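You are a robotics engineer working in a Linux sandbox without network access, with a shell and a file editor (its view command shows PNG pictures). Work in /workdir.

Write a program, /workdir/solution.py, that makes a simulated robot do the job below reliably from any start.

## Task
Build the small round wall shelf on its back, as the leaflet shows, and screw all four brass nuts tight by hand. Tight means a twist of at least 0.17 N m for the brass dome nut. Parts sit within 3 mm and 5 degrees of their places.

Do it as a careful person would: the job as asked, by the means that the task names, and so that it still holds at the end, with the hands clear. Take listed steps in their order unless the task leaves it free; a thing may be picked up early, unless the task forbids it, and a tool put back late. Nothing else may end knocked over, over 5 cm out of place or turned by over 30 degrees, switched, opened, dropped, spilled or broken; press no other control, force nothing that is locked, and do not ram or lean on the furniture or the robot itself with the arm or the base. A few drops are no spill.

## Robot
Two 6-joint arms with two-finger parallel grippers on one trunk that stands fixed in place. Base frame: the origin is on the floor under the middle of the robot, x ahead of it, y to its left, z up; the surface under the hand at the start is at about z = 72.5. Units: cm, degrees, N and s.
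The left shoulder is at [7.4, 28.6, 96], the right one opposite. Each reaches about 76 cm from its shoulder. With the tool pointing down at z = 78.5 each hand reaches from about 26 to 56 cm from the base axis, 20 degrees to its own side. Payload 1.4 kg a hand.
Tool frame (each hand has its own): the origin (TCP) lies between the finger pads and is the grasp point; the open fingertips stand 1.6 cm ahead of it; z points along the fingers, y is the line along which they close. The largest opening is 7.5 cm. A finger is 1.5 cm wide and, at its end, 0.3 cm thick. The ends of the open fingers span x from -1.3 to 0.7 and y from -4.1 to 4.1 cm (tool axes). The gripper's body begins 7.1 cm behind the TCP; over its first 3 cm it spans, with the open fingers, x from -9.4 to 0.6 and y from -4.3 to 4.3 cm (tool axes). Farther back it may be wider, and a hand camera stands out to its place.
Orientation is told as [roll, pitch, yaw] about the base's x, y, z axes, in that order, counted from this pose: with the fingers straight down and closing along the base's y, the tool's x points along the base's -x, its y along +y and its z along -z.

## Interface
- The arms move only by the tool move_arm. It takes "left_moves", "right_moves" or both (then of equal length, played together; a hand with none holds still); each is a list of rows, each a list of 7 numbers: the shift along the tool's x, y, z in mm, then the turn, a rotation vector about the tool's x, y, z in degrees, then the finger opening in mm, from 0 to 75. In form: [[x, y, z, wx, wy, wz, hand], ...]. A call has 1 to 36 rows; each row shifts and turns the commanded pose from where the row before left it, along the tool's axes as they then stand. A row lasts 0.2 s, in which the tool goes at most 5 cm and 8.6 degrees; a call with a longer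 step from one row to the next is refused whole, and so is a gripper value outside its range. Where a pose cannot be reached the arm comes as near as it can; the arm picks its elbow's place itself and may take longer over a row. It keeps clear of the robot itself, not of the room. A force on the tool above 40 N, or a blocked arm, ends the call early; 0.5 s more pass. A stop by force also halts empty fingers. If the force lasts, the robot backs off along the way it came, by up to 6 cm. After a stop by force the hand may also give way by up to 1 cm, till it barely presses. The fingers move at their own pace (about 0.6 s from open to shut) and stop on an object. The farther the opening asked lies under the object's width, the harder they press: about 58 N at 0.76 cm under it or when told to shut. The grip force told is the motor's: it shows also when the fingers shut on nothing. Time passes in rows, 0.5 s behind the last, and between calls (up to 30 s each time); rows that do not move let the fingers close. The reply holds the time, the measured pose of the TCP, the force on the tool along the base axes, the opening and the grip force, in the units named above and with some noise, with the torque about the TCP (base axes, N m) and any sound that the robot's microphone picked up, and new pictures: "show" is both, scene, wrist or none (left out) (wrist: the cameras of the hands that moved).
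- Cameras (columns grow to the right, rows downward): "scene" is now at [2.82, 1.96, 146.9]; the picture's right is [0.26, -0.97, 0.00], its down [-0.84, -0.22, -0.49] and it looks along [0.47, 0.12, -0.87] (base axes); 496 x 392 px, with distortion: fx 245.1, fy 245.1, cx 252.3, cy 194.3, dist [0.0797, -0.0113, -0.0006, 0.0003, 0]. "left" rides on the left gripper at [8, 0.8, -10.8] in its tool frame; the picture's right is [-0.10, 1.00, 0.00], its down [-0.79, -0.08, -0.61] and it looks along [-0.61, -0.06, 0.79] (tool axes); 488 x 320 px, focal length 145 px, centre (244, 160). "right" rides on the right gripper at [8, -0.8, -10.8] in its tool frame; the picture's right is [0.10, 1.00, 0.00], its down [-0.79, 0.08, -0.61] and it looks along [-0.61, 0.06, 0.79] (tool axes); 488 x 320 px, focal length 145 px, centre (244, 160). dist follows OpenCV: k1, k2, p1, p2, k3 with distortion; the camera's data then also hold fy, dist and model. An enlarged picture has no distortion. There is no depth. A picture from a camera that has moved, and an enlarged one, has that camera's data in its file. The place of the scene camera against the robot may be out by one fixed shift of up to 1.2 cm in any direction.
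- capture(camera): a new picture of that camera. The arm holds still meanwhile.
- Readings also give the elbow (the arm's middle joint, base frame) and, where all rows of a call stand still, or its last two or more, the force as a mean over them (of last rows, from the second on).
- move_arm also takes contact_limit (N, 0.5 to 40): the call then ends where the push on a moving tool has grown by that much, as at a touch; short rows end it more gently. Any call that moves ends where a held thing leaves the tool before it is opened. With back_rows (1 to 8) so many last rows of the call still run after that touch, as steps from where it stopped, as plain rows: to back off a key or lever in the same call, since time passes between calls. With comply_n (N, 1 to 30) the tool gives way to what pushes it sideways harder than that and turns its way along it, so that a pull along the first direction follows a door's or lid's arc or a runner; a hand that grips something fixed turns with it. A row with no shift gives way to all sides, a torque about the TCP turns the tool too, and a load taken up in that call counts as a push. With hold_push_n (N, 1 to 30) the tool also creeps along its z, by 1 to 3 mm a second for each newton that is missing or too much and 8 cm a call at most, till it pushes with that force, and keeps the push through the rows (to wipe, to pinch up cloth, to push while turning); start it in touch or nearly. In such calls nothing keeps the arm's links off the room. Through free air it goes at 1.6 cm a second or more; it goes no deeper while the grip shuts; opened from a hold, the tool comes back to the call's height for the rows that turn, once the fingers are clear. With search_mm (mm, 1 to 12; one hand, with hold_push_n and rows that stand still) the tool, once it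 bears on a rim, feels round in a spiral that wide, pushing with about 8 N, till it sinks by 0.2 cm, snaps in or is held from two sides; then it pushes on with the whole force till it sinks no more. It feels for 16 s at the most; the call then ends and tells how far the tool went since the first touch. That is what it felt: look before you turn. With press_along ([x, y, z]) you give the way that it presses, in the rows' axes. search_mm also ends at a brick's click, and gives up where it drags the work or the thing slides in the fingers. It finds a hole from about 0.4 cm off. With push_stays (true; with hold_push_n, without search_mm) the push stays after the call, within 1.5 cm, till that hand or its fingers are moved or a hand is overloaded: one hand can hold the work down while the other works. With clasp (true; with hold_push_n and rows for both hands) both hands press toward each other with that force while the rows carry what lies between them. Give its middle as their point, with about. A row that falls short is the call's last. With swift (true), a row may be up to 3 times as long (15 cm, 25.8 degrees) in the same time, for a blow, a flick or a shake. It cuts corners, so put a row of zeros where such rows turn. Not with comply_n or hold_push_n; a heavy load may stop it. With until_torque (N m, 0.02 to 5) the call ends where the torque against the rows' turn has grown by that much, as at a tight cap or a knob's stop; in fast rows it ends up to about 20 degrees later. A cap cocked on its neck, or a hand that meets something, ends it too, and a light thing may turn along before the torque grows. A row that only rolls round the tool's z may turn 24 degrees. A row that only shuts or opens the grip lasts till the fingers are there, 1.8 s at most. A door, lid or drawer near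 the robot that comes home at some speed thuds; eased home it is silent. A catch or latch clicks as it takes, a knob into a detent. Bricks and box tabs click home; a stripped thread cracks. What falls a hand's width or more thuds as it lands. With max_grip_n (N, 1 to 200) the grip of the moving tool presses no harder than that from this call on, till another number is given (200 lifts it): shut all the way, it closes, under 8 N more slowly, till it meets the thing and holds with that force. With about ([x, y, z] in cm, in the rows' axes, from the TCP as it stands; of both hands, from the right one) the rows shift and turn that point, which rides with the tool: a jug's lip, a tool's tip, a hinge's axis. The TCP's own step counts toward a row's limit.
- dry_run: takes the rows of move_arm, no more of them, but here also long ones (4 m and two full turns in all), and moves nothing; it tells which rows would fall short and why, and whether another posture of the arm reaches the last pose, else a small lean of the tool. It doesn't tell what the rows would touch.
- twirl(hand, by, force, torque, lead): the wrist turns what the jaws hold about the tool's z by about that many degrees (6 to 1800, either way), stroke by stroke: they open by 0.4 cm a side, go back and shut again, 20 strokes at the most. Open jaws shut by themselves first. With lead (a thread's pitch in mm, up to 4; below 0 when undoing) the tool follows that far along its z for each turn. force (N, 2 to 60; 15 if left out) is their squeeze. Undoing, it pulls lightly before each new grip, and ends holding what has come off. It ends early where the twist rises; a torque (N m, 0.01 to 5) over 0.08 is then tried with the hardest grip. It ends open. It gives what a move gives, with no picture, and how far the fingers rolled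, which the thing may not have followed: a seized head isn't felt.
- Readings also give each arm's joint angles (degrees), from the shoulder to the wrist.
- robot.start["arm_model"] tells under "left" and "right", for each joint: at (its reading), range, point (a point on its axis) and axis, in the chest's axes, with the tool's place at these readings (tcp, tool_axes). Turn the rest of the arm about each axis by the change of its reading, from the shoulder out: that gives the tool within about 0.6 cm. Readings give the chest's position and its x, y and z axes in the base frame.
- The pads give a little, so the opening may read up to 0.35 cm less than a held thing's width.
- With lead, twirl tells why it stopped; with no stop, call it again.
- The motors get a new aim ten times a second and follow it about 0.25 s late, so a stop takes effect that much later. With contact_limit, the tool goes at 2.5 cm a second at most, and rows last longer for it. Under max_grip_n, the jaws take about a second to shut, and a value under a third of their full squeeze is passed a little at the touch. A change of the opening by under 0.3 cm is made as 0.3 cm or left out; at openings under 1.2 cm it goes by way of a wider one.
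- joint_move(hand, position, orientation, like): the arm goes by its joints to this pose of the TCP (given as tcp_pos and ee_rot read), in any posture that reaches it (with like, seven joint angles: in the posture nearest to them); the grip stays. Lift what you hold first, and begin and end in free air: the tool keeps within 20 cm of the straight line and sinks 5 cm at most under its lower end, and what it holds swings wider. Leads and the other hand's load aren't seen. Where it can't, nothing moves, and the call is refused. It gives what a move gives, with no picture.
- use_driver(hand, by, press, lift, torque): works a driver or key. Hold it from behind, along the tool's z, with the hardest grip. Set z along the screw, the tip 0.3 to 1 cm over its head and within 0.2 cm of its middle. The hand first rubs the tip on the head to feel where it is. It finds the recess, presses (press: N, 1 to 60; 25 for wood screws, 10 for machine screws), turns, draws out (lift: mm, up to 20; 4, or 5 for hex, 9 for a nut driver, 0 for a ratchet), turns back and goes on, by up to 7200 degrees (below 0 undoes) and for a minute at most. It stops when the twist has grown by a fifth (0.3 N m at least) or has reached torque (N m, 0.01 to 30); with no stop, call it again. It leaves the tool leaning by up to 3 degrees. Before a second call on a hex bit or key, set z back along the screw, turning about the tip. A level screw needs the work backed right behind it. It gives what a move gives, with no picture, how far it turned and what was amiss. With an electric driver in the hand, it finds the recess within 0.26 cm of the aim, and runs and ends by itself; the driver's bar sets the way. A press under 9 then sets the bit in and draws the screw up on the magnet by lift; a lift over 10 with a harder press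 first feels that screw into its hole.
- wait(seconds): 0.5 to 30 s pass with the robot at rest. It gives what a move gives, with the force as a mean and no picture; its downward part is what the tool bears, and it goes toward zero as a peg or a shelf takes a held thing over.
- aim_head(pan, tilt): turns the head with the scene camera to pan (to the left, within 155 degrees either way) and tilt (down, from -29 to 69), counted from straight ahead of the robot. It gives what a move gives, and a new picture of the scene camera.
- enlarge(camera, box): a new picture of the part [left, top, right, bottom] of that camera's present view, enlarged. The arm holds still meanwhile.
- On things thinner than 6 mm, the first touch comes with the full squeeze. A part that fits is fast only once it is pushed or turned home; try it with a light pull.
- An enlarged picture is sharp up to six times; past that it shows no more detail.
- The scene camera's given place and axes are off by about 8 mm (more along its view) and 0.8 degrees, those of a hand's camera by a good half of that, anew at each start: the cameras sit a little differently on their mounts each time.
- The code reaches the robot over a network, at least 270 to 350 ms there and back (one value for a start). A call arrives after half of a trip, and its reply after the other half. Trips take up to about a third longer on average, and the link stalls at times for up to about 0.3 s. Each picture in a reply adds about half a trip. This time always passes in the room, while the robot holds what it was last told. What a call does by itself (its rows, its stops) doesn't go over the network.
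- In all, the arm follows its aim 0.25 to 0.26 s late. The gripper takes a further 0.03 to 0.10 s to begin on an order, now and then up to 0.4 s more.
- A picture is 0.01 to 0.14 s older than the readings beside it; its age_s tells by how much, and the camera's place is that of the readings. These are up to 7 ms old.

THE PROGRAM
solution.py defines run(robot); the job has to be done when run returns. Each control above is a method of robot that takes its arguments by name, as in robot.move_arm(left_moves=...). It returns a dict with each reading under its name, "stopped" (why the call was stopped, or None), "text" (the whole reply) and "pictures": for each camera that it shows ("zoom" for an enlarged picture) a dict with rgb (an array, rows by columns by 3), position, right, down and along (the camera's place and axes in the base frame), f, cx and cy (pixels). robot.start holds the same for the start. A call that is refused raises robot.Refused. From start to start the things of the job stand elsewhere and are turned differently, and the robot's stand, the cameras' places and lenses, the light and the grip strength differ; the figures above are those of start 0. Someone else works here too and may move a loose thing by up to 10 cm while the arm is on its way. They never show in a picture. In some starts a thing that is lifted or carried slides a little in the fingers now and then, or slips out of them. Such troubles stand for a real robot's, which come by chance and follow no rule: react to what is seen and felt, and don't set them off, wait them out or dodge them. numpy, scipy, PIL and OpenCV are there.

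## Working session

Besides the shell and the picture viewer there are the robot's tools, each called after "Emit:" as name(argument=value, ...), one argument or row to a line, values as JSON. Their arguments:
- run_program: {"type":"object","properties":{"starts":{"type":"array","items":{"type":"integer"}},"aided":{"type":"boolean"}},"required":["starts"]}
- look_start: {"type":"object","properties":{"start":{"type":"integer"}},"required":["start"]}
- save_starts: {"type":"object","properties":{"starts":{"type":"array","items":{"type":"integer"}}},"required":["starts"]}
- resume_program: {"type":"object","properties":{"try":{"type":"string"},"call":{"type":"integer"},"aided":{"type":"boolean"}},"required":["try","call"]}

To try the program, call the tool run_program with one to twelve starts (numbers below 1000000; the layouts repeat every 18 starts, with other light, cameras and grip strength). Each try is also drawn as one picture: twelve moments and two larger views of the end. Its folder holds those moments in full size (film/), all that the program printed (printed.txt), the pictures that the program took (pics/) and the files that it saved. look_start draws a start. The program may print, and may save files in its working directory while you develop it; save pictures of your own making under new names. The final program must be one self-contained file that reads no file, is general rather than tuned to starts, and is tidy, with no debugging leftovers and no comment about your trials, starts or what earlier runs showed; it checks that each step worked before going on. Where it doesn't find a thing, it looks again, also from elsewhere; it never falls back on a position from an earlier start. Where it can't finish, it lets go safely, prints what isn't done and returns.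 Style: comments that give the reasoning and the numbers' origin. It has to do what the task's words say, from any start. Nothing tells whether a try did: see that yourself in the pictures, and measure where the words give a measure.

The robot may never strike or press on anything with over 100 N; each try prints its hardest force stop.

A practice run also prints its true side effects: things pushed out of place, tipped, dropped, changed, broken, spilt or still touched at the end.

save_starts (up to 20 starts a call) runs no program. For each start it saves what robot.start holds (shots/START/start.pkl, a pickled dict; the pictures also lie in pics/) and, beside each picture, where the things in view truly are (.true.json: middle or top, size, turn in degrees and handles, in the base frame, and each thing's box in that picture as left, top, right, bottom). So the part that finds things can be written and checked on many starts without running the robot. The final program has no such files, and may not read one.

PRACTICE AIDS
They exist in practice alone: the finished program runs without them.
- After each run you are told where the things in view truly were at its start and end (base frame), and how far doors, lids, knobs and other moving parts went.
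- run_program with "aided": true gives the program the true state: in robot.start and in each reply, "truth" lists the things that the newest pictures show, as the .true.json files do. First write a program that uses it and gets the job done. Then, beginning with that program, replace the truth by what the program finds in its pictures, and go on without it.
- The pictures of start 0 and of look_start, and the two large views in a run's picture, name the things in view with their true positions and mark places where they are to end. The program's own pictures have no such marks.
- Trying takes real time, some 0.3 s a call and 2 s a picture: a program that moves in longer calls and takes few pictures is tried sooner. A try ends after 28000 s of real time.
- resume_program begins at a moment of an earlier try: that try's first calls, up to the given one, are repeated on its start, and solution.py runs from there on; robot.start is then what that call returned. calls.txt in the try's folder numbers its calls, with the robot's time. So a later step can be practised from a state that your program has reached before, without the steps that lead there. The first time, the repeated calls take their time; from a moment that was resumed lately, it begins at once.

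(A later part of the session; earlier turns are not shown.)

```bash
cd /workdir && cat src/40_cell.py src/70_run.py
```

```text
# ---------------------------------------------------------------- knowing where things are

BOARD_Z = TABLE_Z + BOARD_THICK
HEAD_PANS, HEAD_TILT = (6, 14, -2), 56              # each takes in all of the table that the arms can reach
WORK_CENTRE, WORK_HALF = (44, 10), (27, 55)         # that part of the table
PARKED = np.array([-57.7, 19, 82, 77, 90, -17])     # either arm, out to its side and out of the head's view
SEEN = 0.55                                         # share of a thing's edges that shows it is there


def outline_points(*bodies):
    return np.concatenate([apply(body.T, body.shape.edges[::5, 0]) for body in bodies])


def block_points(T, half_x, half_y, height):
    return apply(T, [[x, y, z] for x in (-half_x, half_x) for y in (-half_y, half_y) for z in (0, height)])


class Cell:
    """The robot, its cameras and the things on the table."""

    def __init__(self, robot):
        self.robot = robot
        self.left, self.right = self.arms = Arm(robot, "left"), Arm(robot, "right")
        self.things = []    # what is known exactly enough to fit pictures to
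        self.loose = []     # the small parts that still lie about
        self.failures = []  # places where a small part was not to be had

    def add(self, shape, T, cov=None, parent=None):
        self.things.append(Frame(T, cov, parent, shape))
        return self.things[-1]

    def photo(self, arm=None, points=None, margin=2.0):
        """A picture by an arm's camera, or the head's, enlarged to these points."""
        view, camera = (self.head_view, self.head) if arm is None else (arm.view, arm.camera)
        box = [0, 0, *view["rgb"].shape[1::-1]] if points is None else view_box(view, camera.T, points, margin)
        data = self.robot.enlarge(camera="scene" if arm is None else arm.side, box=box)["pictures"]["zoom"]
        blockers = [PLATE] + [solid for other in self.arms if other is not arm for solid in other.solids()]
        if arm is not None:
            blockers += [placed(solid, arm.tool.T) for solid in gripper_solids(arm.width)]
        return Picture(data, camera, blockers)

    def look(self, arm, pictures, loose=(), coarse=True):
        """Fits the hand's pose, and the `loose` frames, to pictures; returns whether all of them showed.

        If they do not, the search is widened twice; a fit that still fails is undone.
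        """
        bodies = self.things + [frame for frame in loose if frame not in self.things]
        telling = [body for body in bodies if body is not self.board]     # its dark edges are often lost
        free = [arm.tool, *loose]
        before = [(frame.local, frame.cov) for frame in free]
        for wider, slack in ((1, 0), (3, 0.15), (8, 0.4)):
            for frame, (local, cov) in zip(free, before):
                frame.local, frame.cov = local, cov * wider
                if frame.parent is arm.tool:
                    frame.cov = frame.cov + spread([slack, 0.1 * slack, slack], [2 * slack, 15 * slack, 2 * slack])
                elif frame.parent is None and frame is not arm.tool:
                    frame.cov = frame.cov + sliding(slack, 4 * slack)
            result = fit(pictures, bodies, free, self.things, coarse or wider > 1)
            groups = [telling] + [[body for body in bodies if body.rides_on(frame)] for frame in loose]
            if all(support(result, group) > SEEN for group in groups):
                arm.doubt(wider)
                arm.learn()
                return True
        for frame, (local, cov) in zip(free, before):
            frame.local, frame.cov = local, cov
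        return False

    # ---- the first look round

    def calibrate_camera(self, arm):
        """Finds how the hand's camera sits, from the outline of the fingers at two openings."""
        pictures, fingers = [], []
        for opening in (7.0, 2.0):
            arm.set_opening(opening, 4)
            fingers.append(Frame(np.eye(4), parent=arm.tool, shape=fingers_shape(arm.width)))
            pictures.append(self.photo(arm, outline_points(fingers[-1]), 1.0))
            pictures[-1].blockers, pictures[-1].only = [], fingers[-1]
        return support(fit(pictures, fingers, [arm.camera]), fingers) > SEEN

    def find_hoops(self, wide):
        """Both hoops, the one with the rods first, each with its picture."""
        ring = Shape([round_edge(HOOP_THICK * Z, radius, (0, 1), (0, 1)) for radius in (RING_INNER, RING_OUTER)])
        found = []
        for T in search_level(wide, ring, BOARD_Z, WORK_CENTRE, WORK_HALF, [0], 2):
            picture = self.photo(points=block_points(T, 16, 16, 8), margin=1)
            T, = search_level(picture, hoop_shape(False), BOARD_Z, T[:2, 3], (1.5, 1.5), range(-180, 180, 4))
            hoop = Frame(T, shape=hoop_shape(False))
            rods = [Frame(np.eye(4), parent=hoop, shape=rod_shape(rod)) for rod in RODS]
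            for bodies, cov in (([hoop], spread([0.8, 0.6, 1.5], [0.7, 0.7, 2])), ([hoop, *rods], spread(0.3, 0.5))):
                hoop.cov = cov
                result = fit([picture], bodies, [hoop])
            if result[hoop][0] < SEEN:
                raise Trouble("the two hoops were not found")
            found.append((support(result, rods), hoop.T, picture))
        return [item[1:] for item in sorted(found, key=lambda item: -item[0])]

    def find_plank(self, bar, picture, centre, half, yaws):
        """The best fit of one plank standing on edge, clear of the things already known."""
        known = [solid for thing in self.things for solid in thing.solids() if not thing.rides_on(self.board)]
        found = []
        for T in search_level(picture, plank_shape(bar), BOARD_Z, centre, half, yaws, 5):
            plank = Frame(T, spread([0.6, 0.6, 0.02], [0.4, 0.1, 3]), shape=plank_shape(bar))
            if clearance(outline_points(plank), known) > 1:
                found.append((fit([picture], [plank], [plank], self.things)[plank][0], plank))
        return max(found, key=lambda item: item[0], default=(0, None))

    def survey(self, pan):
        """Finds the big parts and the board, and from them the head camera's true place."""
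        self.things = []
        self.head_view = self.robot.aim_head(pan=pan, tilt=HEAD_TILT)["pictures"]["scene"]
        self.head = Frame(camera_pose(self.head_view))
        wide = self.photo()
        (back, back_picture), (front, front_picture) = self.find_hoops(wide)

        # The back hoop lies on the level board: that takes out the camera's errors of height and tilt.
        level = upright([*back[:2, 3], BOARD_Z], heading(back))
        correction = level @ inverse(back)
        self.head.local = correction @ self.head.local
        self.hoop = self.add(hoop_shape(False), level)
        for rod in RODS:
            self.add(rod_shape(rod), np.eye(4), parent=self.hoop)
        front = correction @ front
        self.front = self.add(hoop_shape(True), upright([*front[:2, 3], BOARD_Z + FRONT_HOOP_REST], heading(front)),
                              spread([0.6, 0.6, 0.3], [0.3, 0.3, 1]))
        fit([front_picture], [self.front], [self.front])

        # The board runs through both hoops; the planks stand on it beyond the back hoop.
        along = unit((self.front.T - level)[:2, 3])
        yaw = np.arctan2(-along[0], along[1]) / DEG
        centre = level[:2, 3] - 27 * along
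        picture = self.photo(points=block_points(upright([*centre, BOARD_Z], yaw), 17, 13, 8), margin=1)
        pictures = [back_picture, front_picture, picture]
        self.board = self.add(board_shape(), upright([*(level[:2, 3] + BOARD_OFFSET * along), BOARD_Z], yaw))
        self.add(blocks_shape(), np.eye(4), parent=self.board)
        self.planks = []
        for bar in (0, 1):
            share, plank = self.find_plank(bar, picture, centre, (12, 16), yaw + 90 + np.arange(-24, 25, 6))
            if share < SEEN:
                raise Trouble("a plank was not found")
            self.things.append(plank)
            self.planks.append(plank)
        # Where each big part belongs on the back hoop.
        self.seats = {plank: pose([x, 0, PLANK_SEAT]) for plank, x in zip(self.planks, BAR_X)}
        self.seats[self.front] = pose(FRONT_SEAT * Z)

        free = [self.hoop, self.front, self.board, *self.planks]
        for frame in free:
            frame.cov = sliding(0.1, 0.3)
        self.head.cov = spread(0.3, 0.3)
        for frame in (self.front, *self.planks):
            frame.cov = spread([0.1, 0.1, 0.03], [0.2, 0.1, 0.3])
        fit(pictures, self.things, [self.head, *free], coarse=False)

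    def find_again(self):
        """With both arms parked: finds each big part where it was, on its seat, or within 12 cm."""
        for thing in (self.hoop, self.front, *self.planks):
            if thing.parent is not None:
                continue
            riders = [body for body in self.things if body.rides_on(thing)]
            others = [body for body in self.things if body not in riders]
            centre, yaw, found = thing.T[:2, 3], heading(thing.T), []
            picture = self.photo(points=block_points(pose([*centre, BOARD_Z]), 27, 27, 5), margin=0)
            floors = (BOARD_Z, BOARD_Z + FRONT_HOOP_REST) if thing is self.front else (BOARD_Z,)
            likely = [thing.T] + ([] if thing is self.hoop else [self.hoop.T @ self.seats[thing]])
            for T in itertools.chain(likely, (T for z in floors for T in search_level(
                    picture, thing.shape, z, centre, (12, 12), yaw + np.arange(-48, 49, 4), 3))):
                thing.local = T
                thing.cov = spread([0.4, 0.4, 0.3], [1.5, 1.5, 2]) if thing is self.front else sliding(0.4, 2)
                found.append((support(fit([picture], riders, [thing], others), riders), thing.local))
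                if found[-1][0] > 0.75:
                    break
            share, thing.local = max(found, key=lambda item: item[0])
            note('AGAIN %.2f' % share, thing.T[:3, 3], heading(thing.T), 'was', centre, yaw)  #D
            if share < SEEN:
                raise Trouble("a big part is not to be found")
            thing.cov = sliding(0.2, 0.5)
            fit([self.photo(points=outline_points(*riders), margin=1)], riders, [thing], others)

    def calibrate_arm(self, arm):
        """Finds the arm's errors, which may be 4 cm and 6 degrees, from wide views high above the hoop."""
        side, found = np.sign(arm.pivots[0, 1]), 0
        for x, y, swing, lean in ((-6, 17, -20, 15), (-3, 11, 15, 35), (-8, 12, 0, 5), (-4, 20, -35, 30)):
            point = apply(self.hoop.T, [x, side * y, 22 - 2 * found])
            posture = arm.solve(pose(point, hand_axes(arm.bearing(point)[0] + side * swing, lean)))
            if posture is not None:
                self.travel(arm, posture)
                found += self.look(arm, [self.photo(arm)])
            if found == 2:
                return
        if not found:
            raise Trouble(f"the {arm.side} hand's camera does not show the hoops")

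    # ---- the small parts that lie about

    def off_board(self, point):
        """How far a point lies beyond the board's edge; below zero, how far inside it."""
        return (abs(apply(inverse(self.board.T), point)[:2]) - BOARD_HALF).max()

    def floor_at(self, point):
        return TABLE_Z if self.off_board(point) > 0 else BOARD_Z

    def note_loose(self, picture, near=None):
        """Brings the list of loose parts up to date with a picture, or with its part within 9 cm of a point."""
        def counts(point):
            return near is None or np.linalg.norm((point - near)[:2]) < 9

        def in_plain_view(part):
            points = block_points(pose(part.centre - 0.4 * Z), 1.3, 1.3, 0.8)
            return counts(part.centre) and picture.covers(points).all() and not picture.hides(points, things).any()

        things, found = [thing for thing in self.things if thing is not self.board], []
        for merit, kind, point in colour_spots(picture, self.board.T, things):
            floor = self.floor_at(point)
            point = picture.on_level(picture.project(point), floor + 0.8)
            if counts(point):
                found.append(SmallPart(kind, pose([*point[:2], floor]), merit=merit))
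        self.loose = found + [old for old in self.loose if not in_plain_view(old)
                              and all(np.linalg.norm(old.centre - new.centre) > 1.5 for new in found)]
        note('loose', *['%s%.2f(%.1f,%.1f)' % (p.kind[0], p.merit, *p.centre[:2]) for p in self.loose if self.off_board(p.centre) < 3])  #D

    def identify(self, picture, guess):
        """How the part lies that shows at a guess: standing, on its side or aslant. None if it is no part."""
        def tried(R, height, cov, handicap):
            centre = picture.on_level(picture.project(guess.centre + 0.3 * Z), guess.T[2, 3] + height + 0.15)
            part = SmallPart(guess.kind, pose(centre - 0.15 * Z - guess.height / 2 * R[:, 2], R), cov)
            share, count = fit([picture], [part], [part], self.things + others)[part]
            return (share - handicap if count > 20 else 0), part

        others = [part for part in self.loose if part is not guess]
        results = [tried(np.eye(3), guess.height / 2, spread([0.3, 0.3, 0.05], [0.5, 0.5, 1]), 0)]
        if results[0][0] < 0.78:
            for yaw in range(0, 180 if guess.kind == "spacer" else 360, 30):
                for tilt, cov in ((90, spread([0.3, 0.3, 0.05], [1, 1, 12])), (35, spread(0.35, 12))):
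                    results.append(tried(turn(Z * yaw * DEG) @ turn(Y * tilt * DEG), guess.radius, cov, 0.05))
        share, part = max(results, key=lambda result: result[0])
        note('identify', guess.kind, '%.2f tilt %.0f' % (share, part.tilt()), part.centre, part.T[:3, 2])  #D
        return part if share > SEEN else None

    # ---- getting about

    def beyond_board(self):
        """Where other things stand: low ones behind the board, and the leaflet behind those."""
        return [placed(box_solid([BOARD_HALF[0] + gap, -90, -1], [90, 90, height]), self.board.T)
                for gap, height in ((4, 8), (11, 35))]

    def big_obstacles(self, arm):
        """What a travelling hand keeps clear of, in bulk."""
        solids = [PLATE, box_solid([-200, -200, 0], [200, 200, BOARD_Z + 2.7]), *self.beyond_board(),
                  placed(post_solid(np.zeros(3), RING_OUTER, ROD_TOP + 0.8), self.hoop.T)]
        return solids + [plank.solids()[0] for plank in self.planks if plank is not arm.held]

    def near_obstacles(self, but):
        """What a hand at work keeps clear of; rods are thickened so that they cannot slip between its points."""
        solids = [PLATE] + [placed(post_solid(rod_foot(rod), 0.8, ROD_TOP + 0.2), self.hoop.T) for rod in RODS]
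        return solids + [solid for thing in self.things + self.loose for solid in thing.solids()
                         if thing is not but and thing is not self.board]

    def route(self, arm, goal, camera_room):
        """Postures up, across and down to a goal, on the lowest way that leaves 2 cm of room."""
        solids, points = self.big_obstacles(arm), arm.points(max(arm.opening, arm.width))
        routes = []
        for height in (0, *(BOARD_Z + np.array([6, 12.5, 17, 20, 24]))):
            up, down = arm.rise(arm.q, height), arm.rise(goal, height)[::-1]
            across, checked = ([arm.unfolded(q, camera_room) for q in arm.ramp(up[-1], down[0], speed)]
                               for speed in (4.0, 2.0))
            room = min(clearance(apply(arm.predict(q), points), solids) for q in checked)
            routes.append((room, up[1:] + across + down))
            if room > 2:
                break
        note('travel', arm.side, goal, 'room %.1f' % max(r[0] for r in routes))  #D
        return max(routes, key=lambda route: route[0])[1]

    def travel(self, arm, goal):
        """Goes to a posture, over the top of what is in the way, once the other arm is out of it."""
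        if goal is None:
            raise Trouble(f"a place is out of the {arm.side} arm's reach")
        for other in self.arms:
            if goal is not PARKED and (other is not arm or (arm.adrift and arm.held is None)):
                self.park(other)
        # Where the robot stops short of its own body, a wider way is tried from there.
        if not any(arm.follow(self.route(arm, goal, CAMERA_ROOM + more)) for more in (0, 2, 4)):
            raise Trouble(f"the {arm.side} arm was stopped on its way")

    def park(self, arm):
        if abs(arm.q - PARKED).max() > 5:
            self.travel(arm, PARKED)
        if arm.adrift:
            arm.jump(PARKED)


# ---------------------------------------------------------------- the job

ATTEMPTS = 6    # for each step; after a failed one the hands are cleared and everything is looked for again


class Job(Fitter):

    def __init__(self, robot):
        super().__init__(robot)
        self.tried = set()      # the rods to which a spacer has been carried
        self.spanners = {}      # for the rods to which a nut has been carried

    def prepare(self):
        """Parks the arms, finds the parts, and finds the errors of the cameras and the arms."""
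        for arm in self.arms:
            arm.follow(arm.ramp(arm.q, PARKED, 4.0))
            arm.jump(PARKED)
            if not any(self.calibrate_camera(arm) for _ in range(3)):
                raise Trouble(f"the {arm.side} camera does not show its fingers")
        for pan in HEAD_PANS:
            try:
                self.survey(pan)
                break
            except Trouble:
                if pan == HEAD_PANS[-1]:
                    raise
        for arm in self.arms:
            self.calibrate_arm(arm)

    def fit_nut(self, rod):
        # An attempt that was broken off may have left one there.
        spanner = self.spanners.get(rod)
        if spanner is not None:
            self.things = [thing for thing in self.things if thing is not spanner.nut]
            if self.shows_at("nut", rod, [spanner.height, NUT_SEAT]) is not None:
                spanner.come_back()
                return spanner.screw_down()
        arm, stances = self.stances_at_rod("nut", rod, NUT_SEAT)
        lean = self.fetch_for(arm, "nut", stances)
        spanner = self.spanners[rod] = Spanner(self, arm, arm.held, rod, lean, stances[lean][2])
        seat = self.round_seat(arm, rod, THREAD_START, spanner.first, lean)
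        self.bring_over(arm, seat)
        self.start_on_rods(arm, seat, "nut")
        arm.held = arm.load = None      # the rod bears it now
        spanner.screw_down()

    def check_nut(self, rod):
        """Tries a nut again: tightening the others may have let the stack under it settle."""
        self.spanners[rod].come_back()
        if not self.spanners[rod].tighten():
            self.spanners[rod].screw_down()

    def steps(self):
        """The leaflet's steps. Far rods come first, as the hand leans over the near ones."""
        names = {rod: f"{('far', 'near')[rod[0]]} {'left' if rod[1] > 0 else 'right'}" for rod in RODS}
        rods = sorted(RODS, key=lambda rod: rod[1])
        return [("the long plank", self.fit_plank, 0), ("the short plank", self.fit_plank, 1),
                *((f"the {names[rod]} spacer", self.fit_spacer, rod) for rod in rods),
                ("the front hoop", self.fit_front_hoop),
                *((f"the {names[rod]} nut", self.fit_nut, rod) for rod in rods),
                *((f"the check of the {names[rod]} nut", self.check_nut, rod) for rod in rods[-2::-1])]

    def clear_hands(self):
        """Empties the hands and parks them."""
        for arm in self.arms:
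            if arm.held is not None:
                self.put_back(arm)
            if arm.opening == 0:
                arm.let_go(max(4.0, arm.width + 1.5))
            self.park(arm)

    def put_back(self, arm):
        """Sets a held part down where it was taken from; a big one that is on the rods stays there."""
        part = arm.held
        if part in self.seats and self.on_rods(part, self.seats[part]):
            return arm.let_go(4.0)
        try:
            self.travel(arm, arm.solve(shifted(arm.taken_from @ inverse(part.local), 4.5 * Z)))
            self.look(arm, [self.photo(arm, outline_points(part), 4)], [part])
            home = arm.taken_from @ inverse(part.local)
            arm.settle(shifted(home, 4 * Z), (0.2, 0.2, 0.5, 1, 1, 1), part.local[:3, 3])
            arm.follow(arm.line(home, 0.7), free=False)
        except Dropped:
            pass
        arm.let_go(max(4.0, arm.width + 1.5))

    def attempt(self, name, action, *arguments):
        """Does a step, beginning anew where it goes wrong; returns whether it was done."""
        for attempt in range(ATTEMPTS):
            try:
                if attempt:
                    self.clear_hands()
                    self.find_again()
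                action(*arguments)
                return True
            except (Trouble, self.robot.Refused) as trouble:
                print(f"{name}: {trouble}")
                note('TROUBLE', name, repr(trouble))  #D
        return False

    def build(self):
        """Does the steps in their order; returns the names of those left undone."""
        steps = self.steps()
        steps = steps[self.done:getattr(self, 'stop', 99)]  #D
        while steps and self.attempt(*steps[0]):
            self.done += 1; checkpoint(self, steps[0][0])  #D
            steps.pop(0)
        return [name for name, *_ in steps]
```

```bash
cd /workdir && cat src/50_job.py
```

```text
# ---------------------------------------------------------------- putting parts on the rods

# How closely a part is lined up (three shifts, three turns), and the pushes (N) that it gets in turn to
# enter. The holes leave 0.08 cm all round; those of the front hoop are snug and take 2 to 3 N each.
FITS = {"plank": ((0.04, 0.04, 0.22, 0.8, 0.8, 0.2), (0, 2)),
        "spacer": ((0.035, 0.035, 0.22, 2, 2, 8), (0, 2)),
        "hoop": ((0.04, 0.04, 0.22, 0.6, 0.6, 0.2), (4, 8)),
        "nut": ((0.035, 0.035, 0.22, 1.5, 1.5, 8), (2, 3.5))}
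SEATED = 0.15       # twice the scatter of a height taken from pictures
ENTERED = 0.13      # a nut goes 0.25 cm over a rod's tip before it is turned; on top of it, it reads 0
ASTRAY = 0.4        # a hole further than this from its rod's middle is beside the rod
COCKED = 0.9        # one hole so much deeper than another is 2.5 degrees; at 4.5 a plank wedges


class Fitter(Picker):
    """Threads held parts on to the rods."""

    def pictures_of(self, arm, part, wide=True):
        """Pictures of a part on the hoop from the hand and from the head; of a small one, close-ups."""
        points = outline_points(part, self.hoop)
        if not isinstance(part, SmallPart):
            return [self.photo(arm, points, 1), self.photo(None, points, 1)]
        pictures = [self.photo(arm, [part.centre - Z], 4.5), self.photo(None, [part.centre], 1)]
        return pictures + [self.photo(arm, points, 1)] if wide else pictures

    def watch(self, arm, part, coarse=True):
        """Finds where a part at the hand is against the hoop."""
        part.cov = part.cov + spread([0.03, 0.01, 0.03], [0.1, 0.2, 0.1])
        self.hoop.cov = self.hoop.cov + sliding(0.02, 0.05)
        if not self.look(arm, self.pictures_of(arm, part, coarse), [part, self.hoop], coarse):
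            if coarse:
                raise Trouble("the part or the back hoop is not where it was")
            self.watch(arm, part)

    def gauge_front(self, arm):
        """Finds how the front hoop lies on the rods.

        Under a push it rolls in the fingers, and its upper edges are easily taken for its
        lower ones. So fits are begun from several depths and tilts, till one is beyond doubt.
        """
        front, holder, random = self.front, self.front.parent, np.random.default_rng(0)
        front.attach(self.hoop, spread([0.1, 0.1, 0.3], [1.5, 1.5, 0.3]))
        self.hoop.cov = self.hoop.cov + sliding(0.05, 0.2)
        pictures, free, found = self.pictures_of(arm, front), [arm.tool, front, self.hoop], []
        before = [(frame.local, frame.cov) for frame in free]
        while len(found) < 8 and all(share < 0.88 for share, _ in found):
            if found:
                front.local = twisted(front.local, np.sqrt(np.diag(front.cov)) * random.standard_normal(6))
            found.append((fit(pictures, self.things, free, self.things)[front][0], front.local))
            for frame, (local, cov) in zip(free, before):
                frame.local, frame.cov = local, cov
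        front.local, front.cov = max(found, key=lambda item: item[0])[1], spread(0.05, 0.25)
        seen = self.look(arm, pictures, [front, self.hoop])
        front.attach(holder, spread(0.04, 0.2))
        note('GAUGE', np.array([share for share, _ in found]), self.depths(front))  #D
        if not seen:
            raise Trouble("the two hoops are not where they were")

    def entry(self, part, seat, depth=0.0):
        """The hand's pose that has the held part over its seat, its underside so far below the rods' tips."""
        return self.hoop.T @ shifted(seat, (ROD_TIP - depth - seat[2, 3]) * Z) @ inverse(part.local)

    @staticmethod
    def depths(part):
        """How far each of a part's holes has come down over its rod's tip."""
        return BOARD_Z + ROD_TIP - apply(part.T, part.shape.holes)[:, 2]

    def on_rods(self, part, seat):
        """Whether a part has its holes over the rods that lead to this seat."""
        holes, rods = (apply(T, part.shape.holes)[:, None, :2] for T in (part.T, self.hoop.T @ seat))
        return np.linalg.norm(holes - rods[:, 0], axis=2).min(1).max() < ASTRAY and self.depths(part).mean() > ENTERED

    def is_seated(self, part, seat):
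        return self.on_rods(part, seat) and self.depths(part).min() > ROD_TIP - seat[2, 3] - SEATED

    def bring_over(self, arm, seat):
        def above(lift):
            q = arm.solve(self.entry(part, seat, -0.6))
            if q is None:
                raise Trouble("a rod is out of reach")
            return q - lift * SHOULDER

        part = arm.held
        self.travel(arm, above(2))
        part.cov = part.cov + spread([0.1, 0.05, 0.1], [0.5, 0.7, 0.5])
        self.watch(arm, part)
        # A rock of every joint both ways finds the middles of their dead bands under this load.
        for goal in (above(1.2) + 1.5 * np.array([1, -1, -1, -1, 1, 1]), above(1.2)):
            arm.follow(arm.ramp(arm.q, goal))

    def line_up(self, arm, seat, tolerance, depth):
        """Sets the part a little above a depth on the rods, so that the shoulder alone will take it past."""
        def settle(tries):
            return arm.settle(self.entry(arm.held, seat, depth), tolerance, arm.held.local[:3, 3], 0.4, tries)

        looks, tries = (2, 3) if depth else (5, 7)      # on the rods there is less to choose
        for _ in range(looks):
            settle(tries)
            self.watch(arm, arm.held, False)
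            if settle(0) < 1.4:
                break
        note('pre', arm.miss(self.entry(arm.held, seat, depth), arm.held.local[:3, 3], 0.4)[0] / [1, 1, 1, DEG, DEG, DEG], 'bias', arm.bias)  #D

    def lower(self, arm, seat, depth, enough, pushes, straight):
        """Lowers the part toward a depth, pushing harder each time; returns whether it got far `enough`, and level.

        A rod is thicker below its thread, and parts catch on that step. Once the rods hold a part
        from the sides, it is wiggled as it is pushed.
        """
        part = arm.held
        for push in pushes:
            if straight:
                path = arm.line(self.entry(part, seat, depth), 0.7)
                self.hoop.cov = self.hoop.cov + sliding(0.05, 0.2)
            else:
                step = (self.depths(part).mean() - depth) / arm.jacobian(arm.q, part.T[:3, 3])[2, 1] * SHOULDER
                path = [arm.q + step * k / 4 for k in range(1, 5)]
            arm.follow(path, free=False, push=push, wiggle=push > 0 and self.depths(part).max() > 0.45)
            if part is self.front:
                self.gauge_front(arm)
            else:
                self.watch(arm, part, straight)
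            depths = self.depths(part)
            note('SLIDE' if straight else 'DIP', 'to %.1f push %.0f' % (depth, push), depths, 'rel', twist_between(self.entry(part, seat) @ part.local, part.T)[[0, 1, 3, 4, 5]] / [1, 1, DEG, DEG, DEG], 'lack', path[-1] - arm.q)  #D
            if np.ptp(depths) > COCKED or (depths.mean() > ENTERED and not self.on_rods(part, seat)):
                return False
            if depths.min() > enough:
                return True
        return False

    def dip(self, arm, seat, kind, depth, attempt):
        """Lines the part up just above a depth and lowers it past that.

        A leaning hand's tip creeps forward as it touches, so it aims a little short. Pictures may
        be out by more than the holes' play, so each attempt aims at the next point of a spiral.
        """
        tolerance, pushes = FITS[kind]
        aim = 0.03 * unit(arm.tool.T[:3, 0] * [1, 1, 0])
        aim = aim + turn(Z * 2.4 * max(attempt - 1, 0)) @ aim * 1.5 * np.sqrt(attempt)
        self.line_up(arm, shifted(seat, aim @ self.hoop.T[:3, :3]), tolerance, depth)
        self.lower(arm, seat, depth + 0.8, depth + 0.28, pushes, straight=False)

    def back_off(self, arm, seat, depth):
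        """Lifts the part to just above a depth, straight up if it is beside its rod."""
        note('SNAG', depth)  #D
        if not self.on_rods(arm.held, seat):
            arm.lift(self.depths(arm.held).max() + 0.5, 0.4)
        else:
            arm.follow(arm.line(self.entry(arm.held, seat, depth - 0.45), 0.4), free=False)
        self.watch(arm, arm.held)

    def start_on_rods(self, arm, seat, kind):
        """Gets the held part's holes over the rods' tips."""
        for attempt in range(10):
            self.dip(arm, seat, kind, 0, attempt)
            if self.on_rods(arm.held, seat):
                return
            self.back_off(arm, seat, 0)
        raise Trouble("it does not go over the rods' tips")

    def slide_down(self, arm, seat, kind):
        """Slides the part down to a seat. Where it hangs up, it is lifted a little and lined up anew."""
        part, way = arm.held, ROD_TIP - seat[2, 3]
        for attempt in range(8):
            reached, moving = self.depths(part).min(), True
            while moving and ENTERED < reached < way - SEATED:
                # Short steps till it is well on: up to there, a hole that hangs up lets the part cock.
                depth = min(reached + (0.9 if reached < 2 else 4), way + 0.35)
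                moving = self.lower(arm, seat, depth, min(reached + 0.25, way - SEATED), (0, 2, 4), straight=True)
                reached = self.depths(part).min()
            if reached > way - 0.6 and self.on_rods(part, seat):
                return      # its own weight does the rest
            if reached > 0.45 and self.on_rods(part, seat):
                self.back_off(arm, seat, reached)
                self.dip(arm, seat, kind, reached, attempt)
            else:
                self.back_off(arm, seat, 0)
                self.start_on_rods(arm, seat, kind)
        self.back_off(arm, seat, 0)
        raise Trouble("it does not slide down")

    def put_on_hoop(self, arm, seat, kind, opening, short=0.0):
        """Threads the held part on, lets go so far `short` of its seat, and checks that it lies there."""
        part = arm.held
        self.bring_over(arm, seat)
        self.start_on_rods(arm, seat, kind)
        self.slide_down(arm, shifted(seat, short * Z), kind)
        arm.let_go(opening)
        part.parent, part.local = self.hoop, seat
        for _ in range(3):
            part.cov = spread([0.04, 0.04, 0.4], 0.3)
            self.watch(arm, part)
            note('LEFT', twist_between(seat, part.local) / [1, 1, 1, DEG, DEG, DEG])  #D
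            if part.local[2, 3] < seat[2, 3] + 2 * SEATED:
                return self.note_seated(part, seat)
            arm.set_opening(0)      # a nip shakes it down
            arm.set_opening(opening)
        part.attach(None, part.cov)
        raise Trouble("it does not sit on its seat")

    def note_seated(self, part, seat):
        part.parent, part.local = self.hoop, seat
        if part not in self.things:
            self.things.append(part)

    def shows_at(self, kind, rod, heights):
        """A small part that the head sees on a rod at about one of these heights, or None."""
        parts = [SmallPart(kind, pose(rod_foot(rod) + z * Z), spread([0.06, 0.06, 0.15], 0.5)) for z in heights]
        picture, found = self.photo(None, [apply(self.hoop.T, parts[0].centre)], 1), []
        for part in parts:
            part.parent = self.hoop
            found.append((fit([picture], [part], [part], self.things)[part][0], part))
        share, part = max(found, key=lambda item: item[0])
        note('SHOWS', kind, rod, '%.2f' % share, part.local[:3, 3])  #D
        return part if share > 0.7 else None

    # ---- the planks and the front hoop

    def choose_grip(self, arm, part, seat, options, opening):
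        """The cheapest of some hand poses, in a big part's frame, that serve both where it lies and at its seat.

        Also returns how far short of the seat to let go: a hand that leans far would meet a rod.
        """
        def surcharge(option):
            grip, short = option
            poses = [shifted(self.hoop.T @ seat @ grip, lift * Z) for lift in (short, ROD_TIP + 0.6 - seat[2, 3])]
            if (any(clearance(apply(T, rest), others) < 0.6 for T in (part.T @ grip, *poses))
                    or clearance(apply(grip, rest), part.shape.solids) < 0.7
                    or clearance(apply(part.T @ grip, tips), others + self.board.solids()) < 0.1):
                return np.inf
            return arm.strain([part.T @ grip]) + arm.strain(poses)

        others = self.near_obstacles(part)
        tips, rest = np.split(gripper_points(opening, arm.camera.local), [TIP_POINTS])
        options = [(cost + 12 * short, (grip, short)) for cost, grip in options for short in (0, 0.8, 1.6)]
        cost, option = cheapest(options, surcharge)
        if option is None:
            raise Trouble("no grip on it is in reach")
        note('grip %.0f' % cost, option[1], option[0][:3, 3], option[0][:3, 2], arm.solve(part.T @ option[0]))  #D
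        return option

    def take(self, arm, part, seat, options, opening, width, weight, middle):
        """Picks up a big part, looking again on the way down; returns how far short of its seat to let go."""
        def see(doubt):
            part.cov, points = doubt, outline_points(part)
            if not self.look(arm, [self.photo(arm, points, 4), self.photo(None, points, 2)], [part]):
                raise Trouble("it is not where it was")

        arm.opening = opening
        for height in (9.0, 4.5):
            grip, short = self.choose_grip(arm, part, seat, options, opening - 1)
            self.travel(arm, arm.solve(shifted(part.T @ grip, height * Z)))
            see(sliding(0.05, 0.1))
        arm.settle(shifted(part.T @ grip, height * Z), (0.4, 0.4, 0.6, 2, 2, 2))
        arm.follow(arm.line(part.T @ grip))
        see(sliding(0.05, 0.1))
        arm.settle(part.T @ grip, (0.15, 0.2, 0.25, 0.7, 0.7, 0.7))
        if not arm.grip(part, width, weight, middle):
            raise Trouble("the fingers missed it")
        see(part.cov)
        arm.lift(4, 0.8)
        see(spread([0.1, 0.03, 0.1], [0.3, 1.5, 0.3]))
        note('grip is', twist_between(inverse(grip), part.local) / [1, 1, 1, DEG, DEG, DEG])  #D
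        return short

    def fit_plank(self, bar):
        plank = self.planks[bar]
        arm, seat = self.nearest_arm(plank.T[:3, 3]), self.seats[plank]
        if self.is_seated(plank, shifted(seat, SEATED * Z)):
            return self.note_seated(plank, seat)
        # A plank is the same either way round: its own y is taken to point away from the arm.
        if (plank.T[:3, 3] - arm.pivots[0]) @ plank.T[:3, 1] < 0:
            plank.local = plank.local @ upright(np.zeros(3), 180)
        options = []        # as upright, as deep and as near the middle as reach allows
        for lean in range(10, 76, 5):
            # The gripper's body has to stay above the plank's edge.
            depth = min(2.2, 7.1 * np.cos(lean * DEG) - 0.6 * np.sin(lean * DEG) - 1.4)
            options += [(lean + 3 * offset - 8 * depth, pose([0, -offset, PLANK_HIGH - depth], hand_axes(90, lean)))
                        for offset in (0, 2, 4, 6, 8)]
        short = self.take(arm, plank, seat, options, 4.5, PLANK_THICK, PLANK_WEIGHT[bar], PLANK_HIGH / 2 * Z)
        self.put_on_hoop(arm, seat, "plank", 4.5, short)

    def fit_front_hoop(self):
        seat = self.seats[self.front]
        if not self.on_rods(self.front, seat):
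            self.start_front_hoop(seat)
        self.front.attach(self.hoop, spread(0.04, 0.2))
        for _ in range(12):
            if self.is_seated(self.front, seat):
                return self.note_seated(self.front, seat)
            self.press_front_hoop(seat)
        raise Trouble("it does not go down")

    def start_front_hoop(self, seat):
        """Sets the front hoop on the rods and pushes it down as far as it will go level.

        Once it is on, it is never lifted: the whole shelf would come up with it.
        """
        arm, options = self.nearest_arm(self.front.T[:3, 3]), []
        # Across a bar, near its middle, with the fingertips reaching past it where there is room.
        for x, y, tip, yaw, lean in itertools.product(BAR_X, (0, -2.5, 2.5), (-0.45, 0.25), (-90, 90), range(-10, 36, 5)):
            R = hand_axes(yaw, lean)
            cost = abs(x) + 3 * abs(y) + 30 * tip + abs(lean - EASY_LEAN) / 2
            options.append((cost, pose([x, y, tip] - R @ tip_corner(lean), R)))
        self.take(arm, self.front, seat, options, 4.5, 2 * BAR_HALF, HOOP_WEIGHT, np.zeros(3))
        self.bring_over(arm, seat)
        self.start_on_rods(arm, seat, "hoop")
        for push in (5, 8, 11, 14, 17):
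            depths = self.depths(self.front)
            if self.is_seated(self.front, seat) or np.ptp(depths) > COCKED:
                break
            self.lower(arm, seat, depths.mean() + 0.3, np.inf, [push], straight=True)
        arm.let_go(4.0)
        self.gauge_front(arm)
        arm.lift(2.5)

    def press_front_hoop(self, seat):
        """Presses with shut fingertips on the bar, toward the hole that stands highest."""
        depths, way = self.depths(self.front), ROD_TIP - seat[2, 3]
        hole = depths.argmin()
        (bar, side), lag = RODS[hole], depths[hole ^ 1] - depths[hole]      # against the bar's other hole
        spot = np.array([BAR_X[bar], side * (ROD_Y[bar] - 3.2) * min(lag / 0.25, 1), HOOP_THICK])
        ways = [(cost, arm, hand_axes(yaw, lean)) for arm in self.arms
                for lean, (cost, yaw, _) in self.stances(arm, SmallPart("spacer", self.front.T @ pose(spot))).items()]
        if not ways:
            raise Trouble("a corner of it is out of reach")
        _, arm, R = min(ways, key=lambda way: way[0])
        note('PRESS', arm.side, spot, R[:, 2])  #D

        def above(gap):
            return pose(apply(self.front.T, spot) + gap * Z - R @ [0.55, 0, FINGERTIP], R)

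        arm.opening = 0
        self.travel(arm, arm.solve(above(2.5)))
        self.gauge_front(arm)
        arm.follow(arm.line(above(0.7), 0.8))
        arm.settle(above(0.7), (0.15, 0.15, 0.35, 3, 3, 5), FINGERTIP * Z)
        for push in (3, 6, 9, 12, 16, 20, 25):
            arm.follow(arm.line(above(-0.3), 0.4), free=False, push=push)
            self.gauge_front(arm)
            note('PRESSED %d' % push, self.depths(self.front), 'tip', twist_between(above(0), arm.tool.T)[:3])  #D
            # Half a centimetre ahead of the others is as far as it goes without cocking.
            if (self.depths(self.front)[hole] > min(way - SEATED / 2, depths[hole] + 0.35)
                    or np.linalg.norm(twist_between(above(0), arm.tool.T)[:2]) > BAR_HALF):
                break
        arm.lift(2.5)

    # ---- spacers and nuts

    def stances(self, arm, part):
        """For each lean that serves for a small part on its rod: a cost, the best yaw and the range of yaws round it."""
        def strain(yaw, lean):
            poses = [small_grip(part, part.centre + lift * Z, yaw, lean) for lift in (0, self.depths(part)[0] + 1)]
            clear = arm.may_reach(poses[0]) and all(
                clearance(apply(T, points), obstacles) > 0.7 and clearance(apply(T, points), [PLATE]) > 2 for T in poses)
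            return arm.strain(poses) if clear else np.inf

        points = gripper_points(2 * part.radius + 2 * FINGER_PLAY, arm.camera.local)[TIP_POINTS:]
        obstacles, swings, found = self.near_obstacles(None), np.arange(-90, 91, 15), {}
        yaws = arm.bearing(part.centre)[0] + swings
        for lean in range(0, max(LEANS) + 1, 5):
            strains = np.array([strain(yaw, lean) for yaw in yaws])
            costs = strains + abs(swings) / 4 + abs(lean - 20) / 2
            low = high = best = costs.argmin()
            while low > 0 and strains[low - 1] < strains[best] + 20:
                low -= 1
            while high < len(yaws) - 1 and strains[high + 1] < strains[best] + 20:
                high += 1
            # A nut takes six turns, so short strokes are dear; they also show that the arm is cramped.
            strokes = 6 * 360 / max(yaws[high] - yaws[low], 1)
            found[lean] = costs[best] + strokes, yaws[best], (yaws[high], yaws[low])
        least = min(cost for cost, *_ in found.values())
        return {lean: stance for lean, stance in found.items() if stance[0] < least + 15}

    def stances_at_rod(self, kind, rod, height):
        """The arm for a rod and its stances there. The arm that is far from the parts may need them passed over."""
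        part = SmallPart(kind, self.hoop.T @ pose(rod_foot(rod) + height * Z))
        handy = self.nearest_arm(apply(self.board.T, PARTS_END * Y))
        stances = {arm: self.stances(arm, part) for arm in self.arms}
        options = [(cost + 12 * (arm is not handy), arm) for arm in self.arms for cost, *_ in stances[arm].values()]
        if not options:
            raise Trouble("its rod is out of reach")
        _, arm = min(options, key=lambda option: option[0])
        note('stances', arm.side, rod, {k: (round(c), round(y), round(r[0] - r[1])) for k, (c, y, r) in stances[arm].items()})  #D
        return arm, stances[arm]

    def fetch_for(self, arm, kind, stances):
        """Picks up a part at a lean that serves at its rod; returns that lean."""
        least = min(cost for cost, *_ in stances.values())
        return self.fetch(arm, kind, {lean: stance[0] - least for lean, stance in stances.items()}).lean

    def round_seat(self, arm, rod, height, yaw, lean):
        """The seat of the round part in this hand, turned to suit the hand's yaw."""
        turned = hand_axes(yaw, lean) @ arm.held.local[:3, :3]
        return upright(rod_foot(rod) + height * Z, heading(turned) - heading(self.hoop.T))

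    def fit_spacer(self, rod):
        # An attempt that was broken off may have left one there.
        spacer = self.shows_at("spacer", rod, [SPACER_SEAT]) if rod in self.tried else None
        if spacer is not None:
            return self.note_seated(spacer, pose(rod_foot(rod) + SPACER_SEAT * Z))
        arm, stances = self.stances_at_rod("spacer", rod, SPACER_SEAT)
        lean = self.fetch_for(arm, "spacer", stances)
        self.tried.add(rod)
        seat = self.round_seat(arm, rod, SPACER_SEAT, stances[lean][1], lean)
        self.put_on_hoop(arm, seat, "spacer", 2 * (SPACER_RADIUS + FINGER_PLAY))
```

```bash
cd /workdir && cat src/45_small.py; cat dev/s1.py
```

```text
# ---------------------------------------------------------------- picking up spacers and nuts

PARTS_END = -35                 # where along the board the small parts are laid out
LEANS = range(-40, 46, 5)       # beyond these the gripper's body or its camera meets the board
EASY_LEAN = 15                  # puts the wrist above the fingertips, so that a push goes straight down
FINGER_PLAY = 0.55              # between each open finger and a small part
STANDS, LIES = 10, 60           # degrees of tilt up to which a part stands, and from which it lies on its side
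RELAY_COST = 30                 # a grip more awkward than this is worse than moving the part first
SMALL_WEIGHT = {"spacer": 0.02, "nut": 0.3}     # N, from their sizes in plastic and brass


def tip_corner(lean):
    """The point of the fingertips' edge, a little inside its lower corner, that is aimed at a part."""
    return np.array([0.08 + lean / 120, 0, FINGERTIP])


def small_grip(part, centre, yaw, lean, tilt=0.0):
    """The hand's pose round a small part's centre.

    The fingertips end about 1.5 mm above a standing part's underside, and well past the middle of a
    lying one. A part aslant rests on some edge, so there they go only just past its middle.
    """
    R = hand_axes(yaw, lean)
    depth = part.height / 2 - 0.27 if tilt < STANDS else 0.2 if tilt < LIES else 0.45
    return pose(centre - depth * Z - R @ tip_corner(lean), R)


class Grip:
    """A way to hold a small part: the hand's yaw and lean, and the width between the fingers."""

    def __init__(self, part, yaw, lean, width):
        self.part, self.yaw, self.lean, self.width = part, yaw, lean, width
        self.opening = width + 2 * FINGER_PLAY

    @property
    def T(self):
        return small_grip(self.part, self.part.centre, self.yaw, self.lean, self.part.tilt())


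class Picker(Cell):
    """Finds the small parts, picks them up and, where that helps, sets them down elsewhere."""

    def room_for(self, arm, T, opening, obstacles):
        """How clear the hand is of everything at a pose near the board, and on its way down to it."""
        points = apply(T, gripper_points(opening, arm.camera.local))
        tips, rest = np.split(points, [TIP_POINTS])
        floors = [box_solid([-200, -200, 0], [200, 200, TABLE_Z]), *self.board.solids()]
        # The fingertips are steered by sight; the rest of the hand sways, and gets more room.
        return min(clearance(tips, obstacles), 15 * clearance(tips, floors),
                   0.4 * clearance(rest, obstacles), 0.7 * clearance(rest, floors),
                   *(0.5 * clearance(points + lift * Z, [PLATE]) for lift in (0, 3, 6, 9)))

    def awkwardness(self, arm, T, opening, obstacles, least_room):
        """A cost for working at a pose near the board."""
        room = self.room_for(arm, T, opening, obstacles) if arm.may_reach(T) else 0
        if room <= least_room:
            return np.inf
        return arm.strain([T, shifted(T, 3 * Z)]) + 50 * max(0, least_room + 0.7 - room)

    def grips(self, arm, part, lean_costs):
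        """The ways in which an arm can take a part with these leans, each with its cost, best first."""
        outward, axis = arm.bearing(part.centre)[0], part.T[:3, 2]
        toward, tilt = np.arctan2(axis[1], axis[0]) / DEG, part.tilt()
        if tilt < STANDS:
            ways = [(outward + k, 2 * part.radius, 0) for k in range(-165, 180, 15)]
        elif tilt < LIES:   # the jaws will turn a slanting part square to them
            ways = [(toward + k, 2 * part.radius + 0.7 * abs(np.sin(k * DEG)), 60 * abs(np.sin(k * DEG)))
                    for k in range(-180, 180, 15)]
        else:               # by its round side, or else by its ends
            ends = NUT_HIGH if part.kind == "nut" else SPACER_HIGH
            ways = [(toward + k, *((ends, 120) if k % 180 else (2 * part.radius, 0))) for k in (-90, 0, 90, 180)]
        options = [(cost + lean_cost + abs(wrapped(yaw - outward)) / 4, Grip(part, yaw, lean, width))
                   for yaw, width, cost in ways for lean, lean_cost in lean_costs.items()]
        obstacles = self.near_obstacles(part)
        return best_first(options, lambda grip: self.awkwardness(arm, grip.T, grip.opening, obstacles, 0.2))

    # ---- finding one

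    def view_from_above(self, arm, point, again=0):
        """Brings the hand's camera over a point; asked again, from another side."""
        part, obstacles = SmallPart("nut", pose(point)), self.near_obstacles(None)
        outward = arm.bearing(point)[0]
        liked = outward + (0, 45, -45)[again % 3]
        ways = itertools.product(range(-120, 121, 30), range(-15, 46, 15), (5, 9, 15), (0, 5))
        options = [(abs(swing) / 3 + abs(lean - EASY_LEAN) + 6 * lift + 4 * beyond,
                    small_grip(part, part.centre + lift * Z + beyond * X, liked + swing, lean))
                   for swing, lean, lift, beyond in ways]
        _, T = cheapest(options, lambda T: self.awkwardness(arm, T, 4.0, obstacles, 0.8))
        if T is not None:
            arm.opening = 4.0
            self.travel(arm, arm.solve(T))
        return T is not None

    def failures_at(self, part):
        return sum(np.linalg.norm(point - part.centre) < 2 for point in self.failures)

    def misgivings(self, part):
        """Grows with how unlikely it is that a coloured patch is a part."""
        return 0.4 * self.failures_at(part) + max(0, self.off_board(part.centre)) / 3 + 3 * max(0, 0.75 - part.merit)

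    def searches(self):
        """Looks for the small parts, each time more widely."""
        def head_view(y):
            self.note_loose(self.photo(None, block_points(self.board.T @ pose([0, y, 0]), 19, 15, 1), 0))

        head_view(PARTS_END)
        yield
        for arm in self.arms:
            self.park(arm)
        for y in (-48, 40, 15, -10, PARTS_END):
            head_view(y)
        yield
        for x, y in ((-15, -35), (0, -38), (13, -35), (-15, -18), (0, -20), (13, -18), (-15, 0), (0, 0), (12, 0),
                     (-15, 18), (12, 18)):
            point = apply(self.board.T, [x, y, 0])
            arm = self.nearest_arm(point)
            if self.view_from_above(arm, point):
                picture = self.photo(arm, [point], 11)
                self.look(arm, [picture])
                self.note_loose(picture, point)
                yield

    def nearest_arm(self, point):
        return min(self.arms, key=lambda arm: arm.bearing(point)[1])

    def candidates(self, kind):
        for _ in self.searches():
            likely = [part for part in self.loose if part.kind == kind and self.misgivings(part) < 1]
            if likely:
                return likely
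        return sorted((part for part in self.loose if part.kind == kind), key=self.misgivings)[:1]

    def inspect(self, arm, guess):
        """Looks at a candidate from close by; returns the part as it lies, or None."""
        if not self.view_from_above(arm, guess.T[:3, 3], self.failures_at(guess)):
            return None
        picture = self.photo(arm, [guess.centre], 7)
        self.look(arm, [picture])
        self.note_loose(picture, guess.centre)
        # Under glare its colour may not stand out, though its outline does.
        guess = next((part for part in self.loose
                      if part.kind == guess.kind and np.linalg.norm(part.centre - guess.centre) < 2), guess)
        part = self.identify(picture, guess)
        if part is not None:
            self.loose = [other for other in self.loose if other is not guess] + [part]
        return part

    # ---- taking it

    def pick(self, arm, grip):
        """Takes a part, looking again on the way down since it may have been moved; returns whether it is held."""
        def seen():
            part.cov = part.cov + sliding(0.03, 1)
            return self.look(arm, [self.photo(arm, [part.centre], 5)], [part])

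        part, arm.opening = grip.part, grip.opening
        self.travel(arm, arm.solve(shifted(grip.T, 2.4 * Z)))
        if not seen():
            return False
        arm.settle(shifted(grip.T, 2.4 * Z), (0.2, 0.2, 0.5, 2, 2, 3), FINGERTIP * Z)
        arm.follow(arm.line(shifted(grip.T, 0.1 * Z), 0.8), free=False)
        held = seen()
        if held:
            arm.settle(grip.T, (0.2, 0.2, 0.11, 2, 2, 4), FINGERTIP * Z)
            held = arm.grip(part, grip.width, SMALL_WEIGHT[part.kind], np.zeros(3))
        if not held:
            arm.let_go(grip.opening)
        else:
            self.loose.remove(part)
            part.local[1, 3] -= (inverse(arm.tool.T) @ pose(part.centre))[1, 3]      # the jaws centre it
            self.look(arm, [self.photo(arm, [part.centre], 5)], [part])
            note('in hand', apply(inverse(arm.tool.T), part.centre), 'height %.2f' % (part.T[2, 3] - BOARD_Z), 'tilt %.1f' % part.tilt())  #D
        arm.lift(2.5)
        return held

    def free_spots(self, part, taker, lean_costs):
        """Clear places on the board from which `taker` could take a part well, with the costs of that."""
        def best_grip(point):
            return next(self.grips(taker, SmallPart(part.kind, pose(point)), lean_costs), (np.inf,))[0]

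        obstacles, spots = self.near_obstacles(part), []
        for x, y in itertools.product(np.arange(-14.5, 15, 2.4), np.arange(-44, -10, 2.4)):
            point = apply(self.board.T, [x, y, 0])
            room = min(clearance(point[None] + 0.5 * Z, obstacles),
                       np.linalg.norm((point - self.hoop.T[:3, 3])[:2]) - RING_OUTER)
            if room > 2.4:      # an arm works best about 38 cm from its shoulder, and away from the plate
                spots.append((abs(taker.bearing(point)[1] - 38) - 2 * min(room, 5) + max(0, 27 - point[0]), point))
        spots.sort(key=lambda spot: spot[0])
        return list(itertools.islice(best_first(spots[:24], best_grip), 8))

    def set_down_pose(self, arm, grip, point):
        """The cost of setting a part down at a point as upright as may be, and the hand's axes placed at that point.

        A part let go within 40 degrees of upright falls on to its base, as it is wider than high.
        """
        part, obstacles, options = grip.part, self.near_obstacles(grip.part) + self.beyond_board(), []
        local = inverse(grip.T) @ part.T
        outward = arm.bearing(point)[0]
        for lean in LEANS:
            tilt = part.tilt(hand_axes(0, lean) @ local[:3, 2])
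            if part.tilt() > STANDS or lean == grip.lean:
                cost = tilt + 3 * max(0, tilt - 35)
                options += [(cost + abs(swing) / 4, pose(point, hand_axes(outward + swing, lean)))
                            for swing in range(-105, 106, 15)]
        return cheapest(options, lambda T: self.awkwardness(
            arm, self.lowered(arm, part.shape, local, T), grip.opening, obstacles, 0.7))

    @staticmethod
    def lowered(arm, shape, local, T):
        """The hand's pose, turned as T, that has a held part over T's place and just on the board."""
        part = apply(local, shape.edges[:, 0]) @ T[:3, :3].T
        fingers = gripper_points(2.0, arm.camera.local)[:TIP_POINTS] @ T[:3, :3].T
        lowest = min(part[:, 2].min(), fingers[:, 2].min() - 0.1)
        return shifted(T, -np.r_[part.mean(0)[:2], lowest])

    def relay(self, arm, part, taker, lean_costs):
        """Moves a part to where `taker` can take it with one of the given leans; returns whether it did."""
        def best_spot(grip):
            return cheapest(spots, lambda point: self.set_down_pose(arm, grip, point)[0])

        # A part that does not stand is first stood up within this arm's reach; for that, the side
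        # from which it is taken matters as well as the lean.
        stands = part.tilt() < STANDS
        spots = self.free_spots(part, taker, lean_costs) if stands else self.free_spots(part, arm, {EASY_LEAN: 0})
        grips = [way for lean in LEANS for way in itertools.islice(
            self.grips(arm, part, {lean: abs(lean - EASY_LEAN) / 2}), 1 if stands else 3)]
        cost, grip = cheapest(sorted(grips, key=lambda way: way[0])[:16], lambda grip: best_spot(grip)[0])
        if grip is None:
            return False
        _, T = self.set_down_pose(arm, grip, best_spot(grip)[1])
        note('relay', arm.side, 'yaw %.0f lean %d cost %.0f' % (grip.yaw, grip.lean, cost), 'to', T[:3, 3], T[:3, 2])  #D
        if not self.pick(arm, grip):
            return False
        self.travel(arm, arm.solve(shifted(self.lowered(arm, part.shape, part.local, T), 2.4 * Z)))
        self.look(arm, [self.photo(arm, [T[:3, 3]], 9)], [part])
        arm.follow(arm.line(self.lowered(arm, part.shape, part.local, T), 0.6), free=False)
        arm.let_go(grip.opening)
        arm.lift(3)
        self.loose.append(SmallPart(part.kind, pose(T[:3, 3])))
        return True

    def fetch(self, arm, kind, lean_costs):
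        """Ends with a part upright in this arm's fingers, at one of the given leans; returns the grip."""
        def direct(part):
            return next(self.grips(arm, part, lean_costs if part.tilt() < STANDS else {}), (np.inf, None))

        def trouble(option):
            part, cost = option
            return 60 * self.misgivings(part) + min(cost, limit + self.nearest_arm(part.centre).bearing(part.centre)[1] / 10)

        limit = RELAY_COST
        for _ in range(14):
            options = [(part, direct(part)[0]) for part in self.candidates(kind)]
            if not options:
                break
            guess, cost = min(options, key=trouble)
            hand = arm if cost < limit and self.failures_at(guess) % 3 < 2 else self.nearest_arm(guess.centre)
            part = self.inspect(hand, guess)
            cost, grip = direct(part) if part is not None and hand is arm else (np.inf, None)
            if grip is not None:
                note('direct', arm.side, 'yaw %.0f lean %d cost %.0f' % (grip.yaw, grip.lean, cost))  #D
                if self.pick(arm, grip):
                    return grip
            elif part is not None:
                stood = part.tilt() < STANDS
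                if self.relay(hand, part, arm, lean_costs):
                    limit += 2 * RELAY_COST * stood     # it now lies as well as it can
                    continue
            self.failures.append(guess.centre)
        raise Trouble(f"no {kind} could be picked up")
def upgrade(j):
    if not hasattr(j, 'seats'):
        j.seats = {p: pose([x, 0, PLANK_SEAT]) for p, x in zip(j.planks, BAR_X)}; j.seats[j.front] = pose(FRONT_SEAT * Z); j.tried = set()
        for a in j.arms: a.adrift = False
        for t in j.things:
            if t.parent is j.hoop and t.local[2, 3] > 0.5: t.local = shifted(t.local, 0.07 * Z)
def dev_run(robot, j):
    if j is None:
        j = Job(robot); j.prepare(); j.done = 0; checkpoint(j, 'survey')
    left = j.build()
    j.clear_hands(); j.photo(None, outline_points(j.hoop, j.front)); print('LEFT', left)
```

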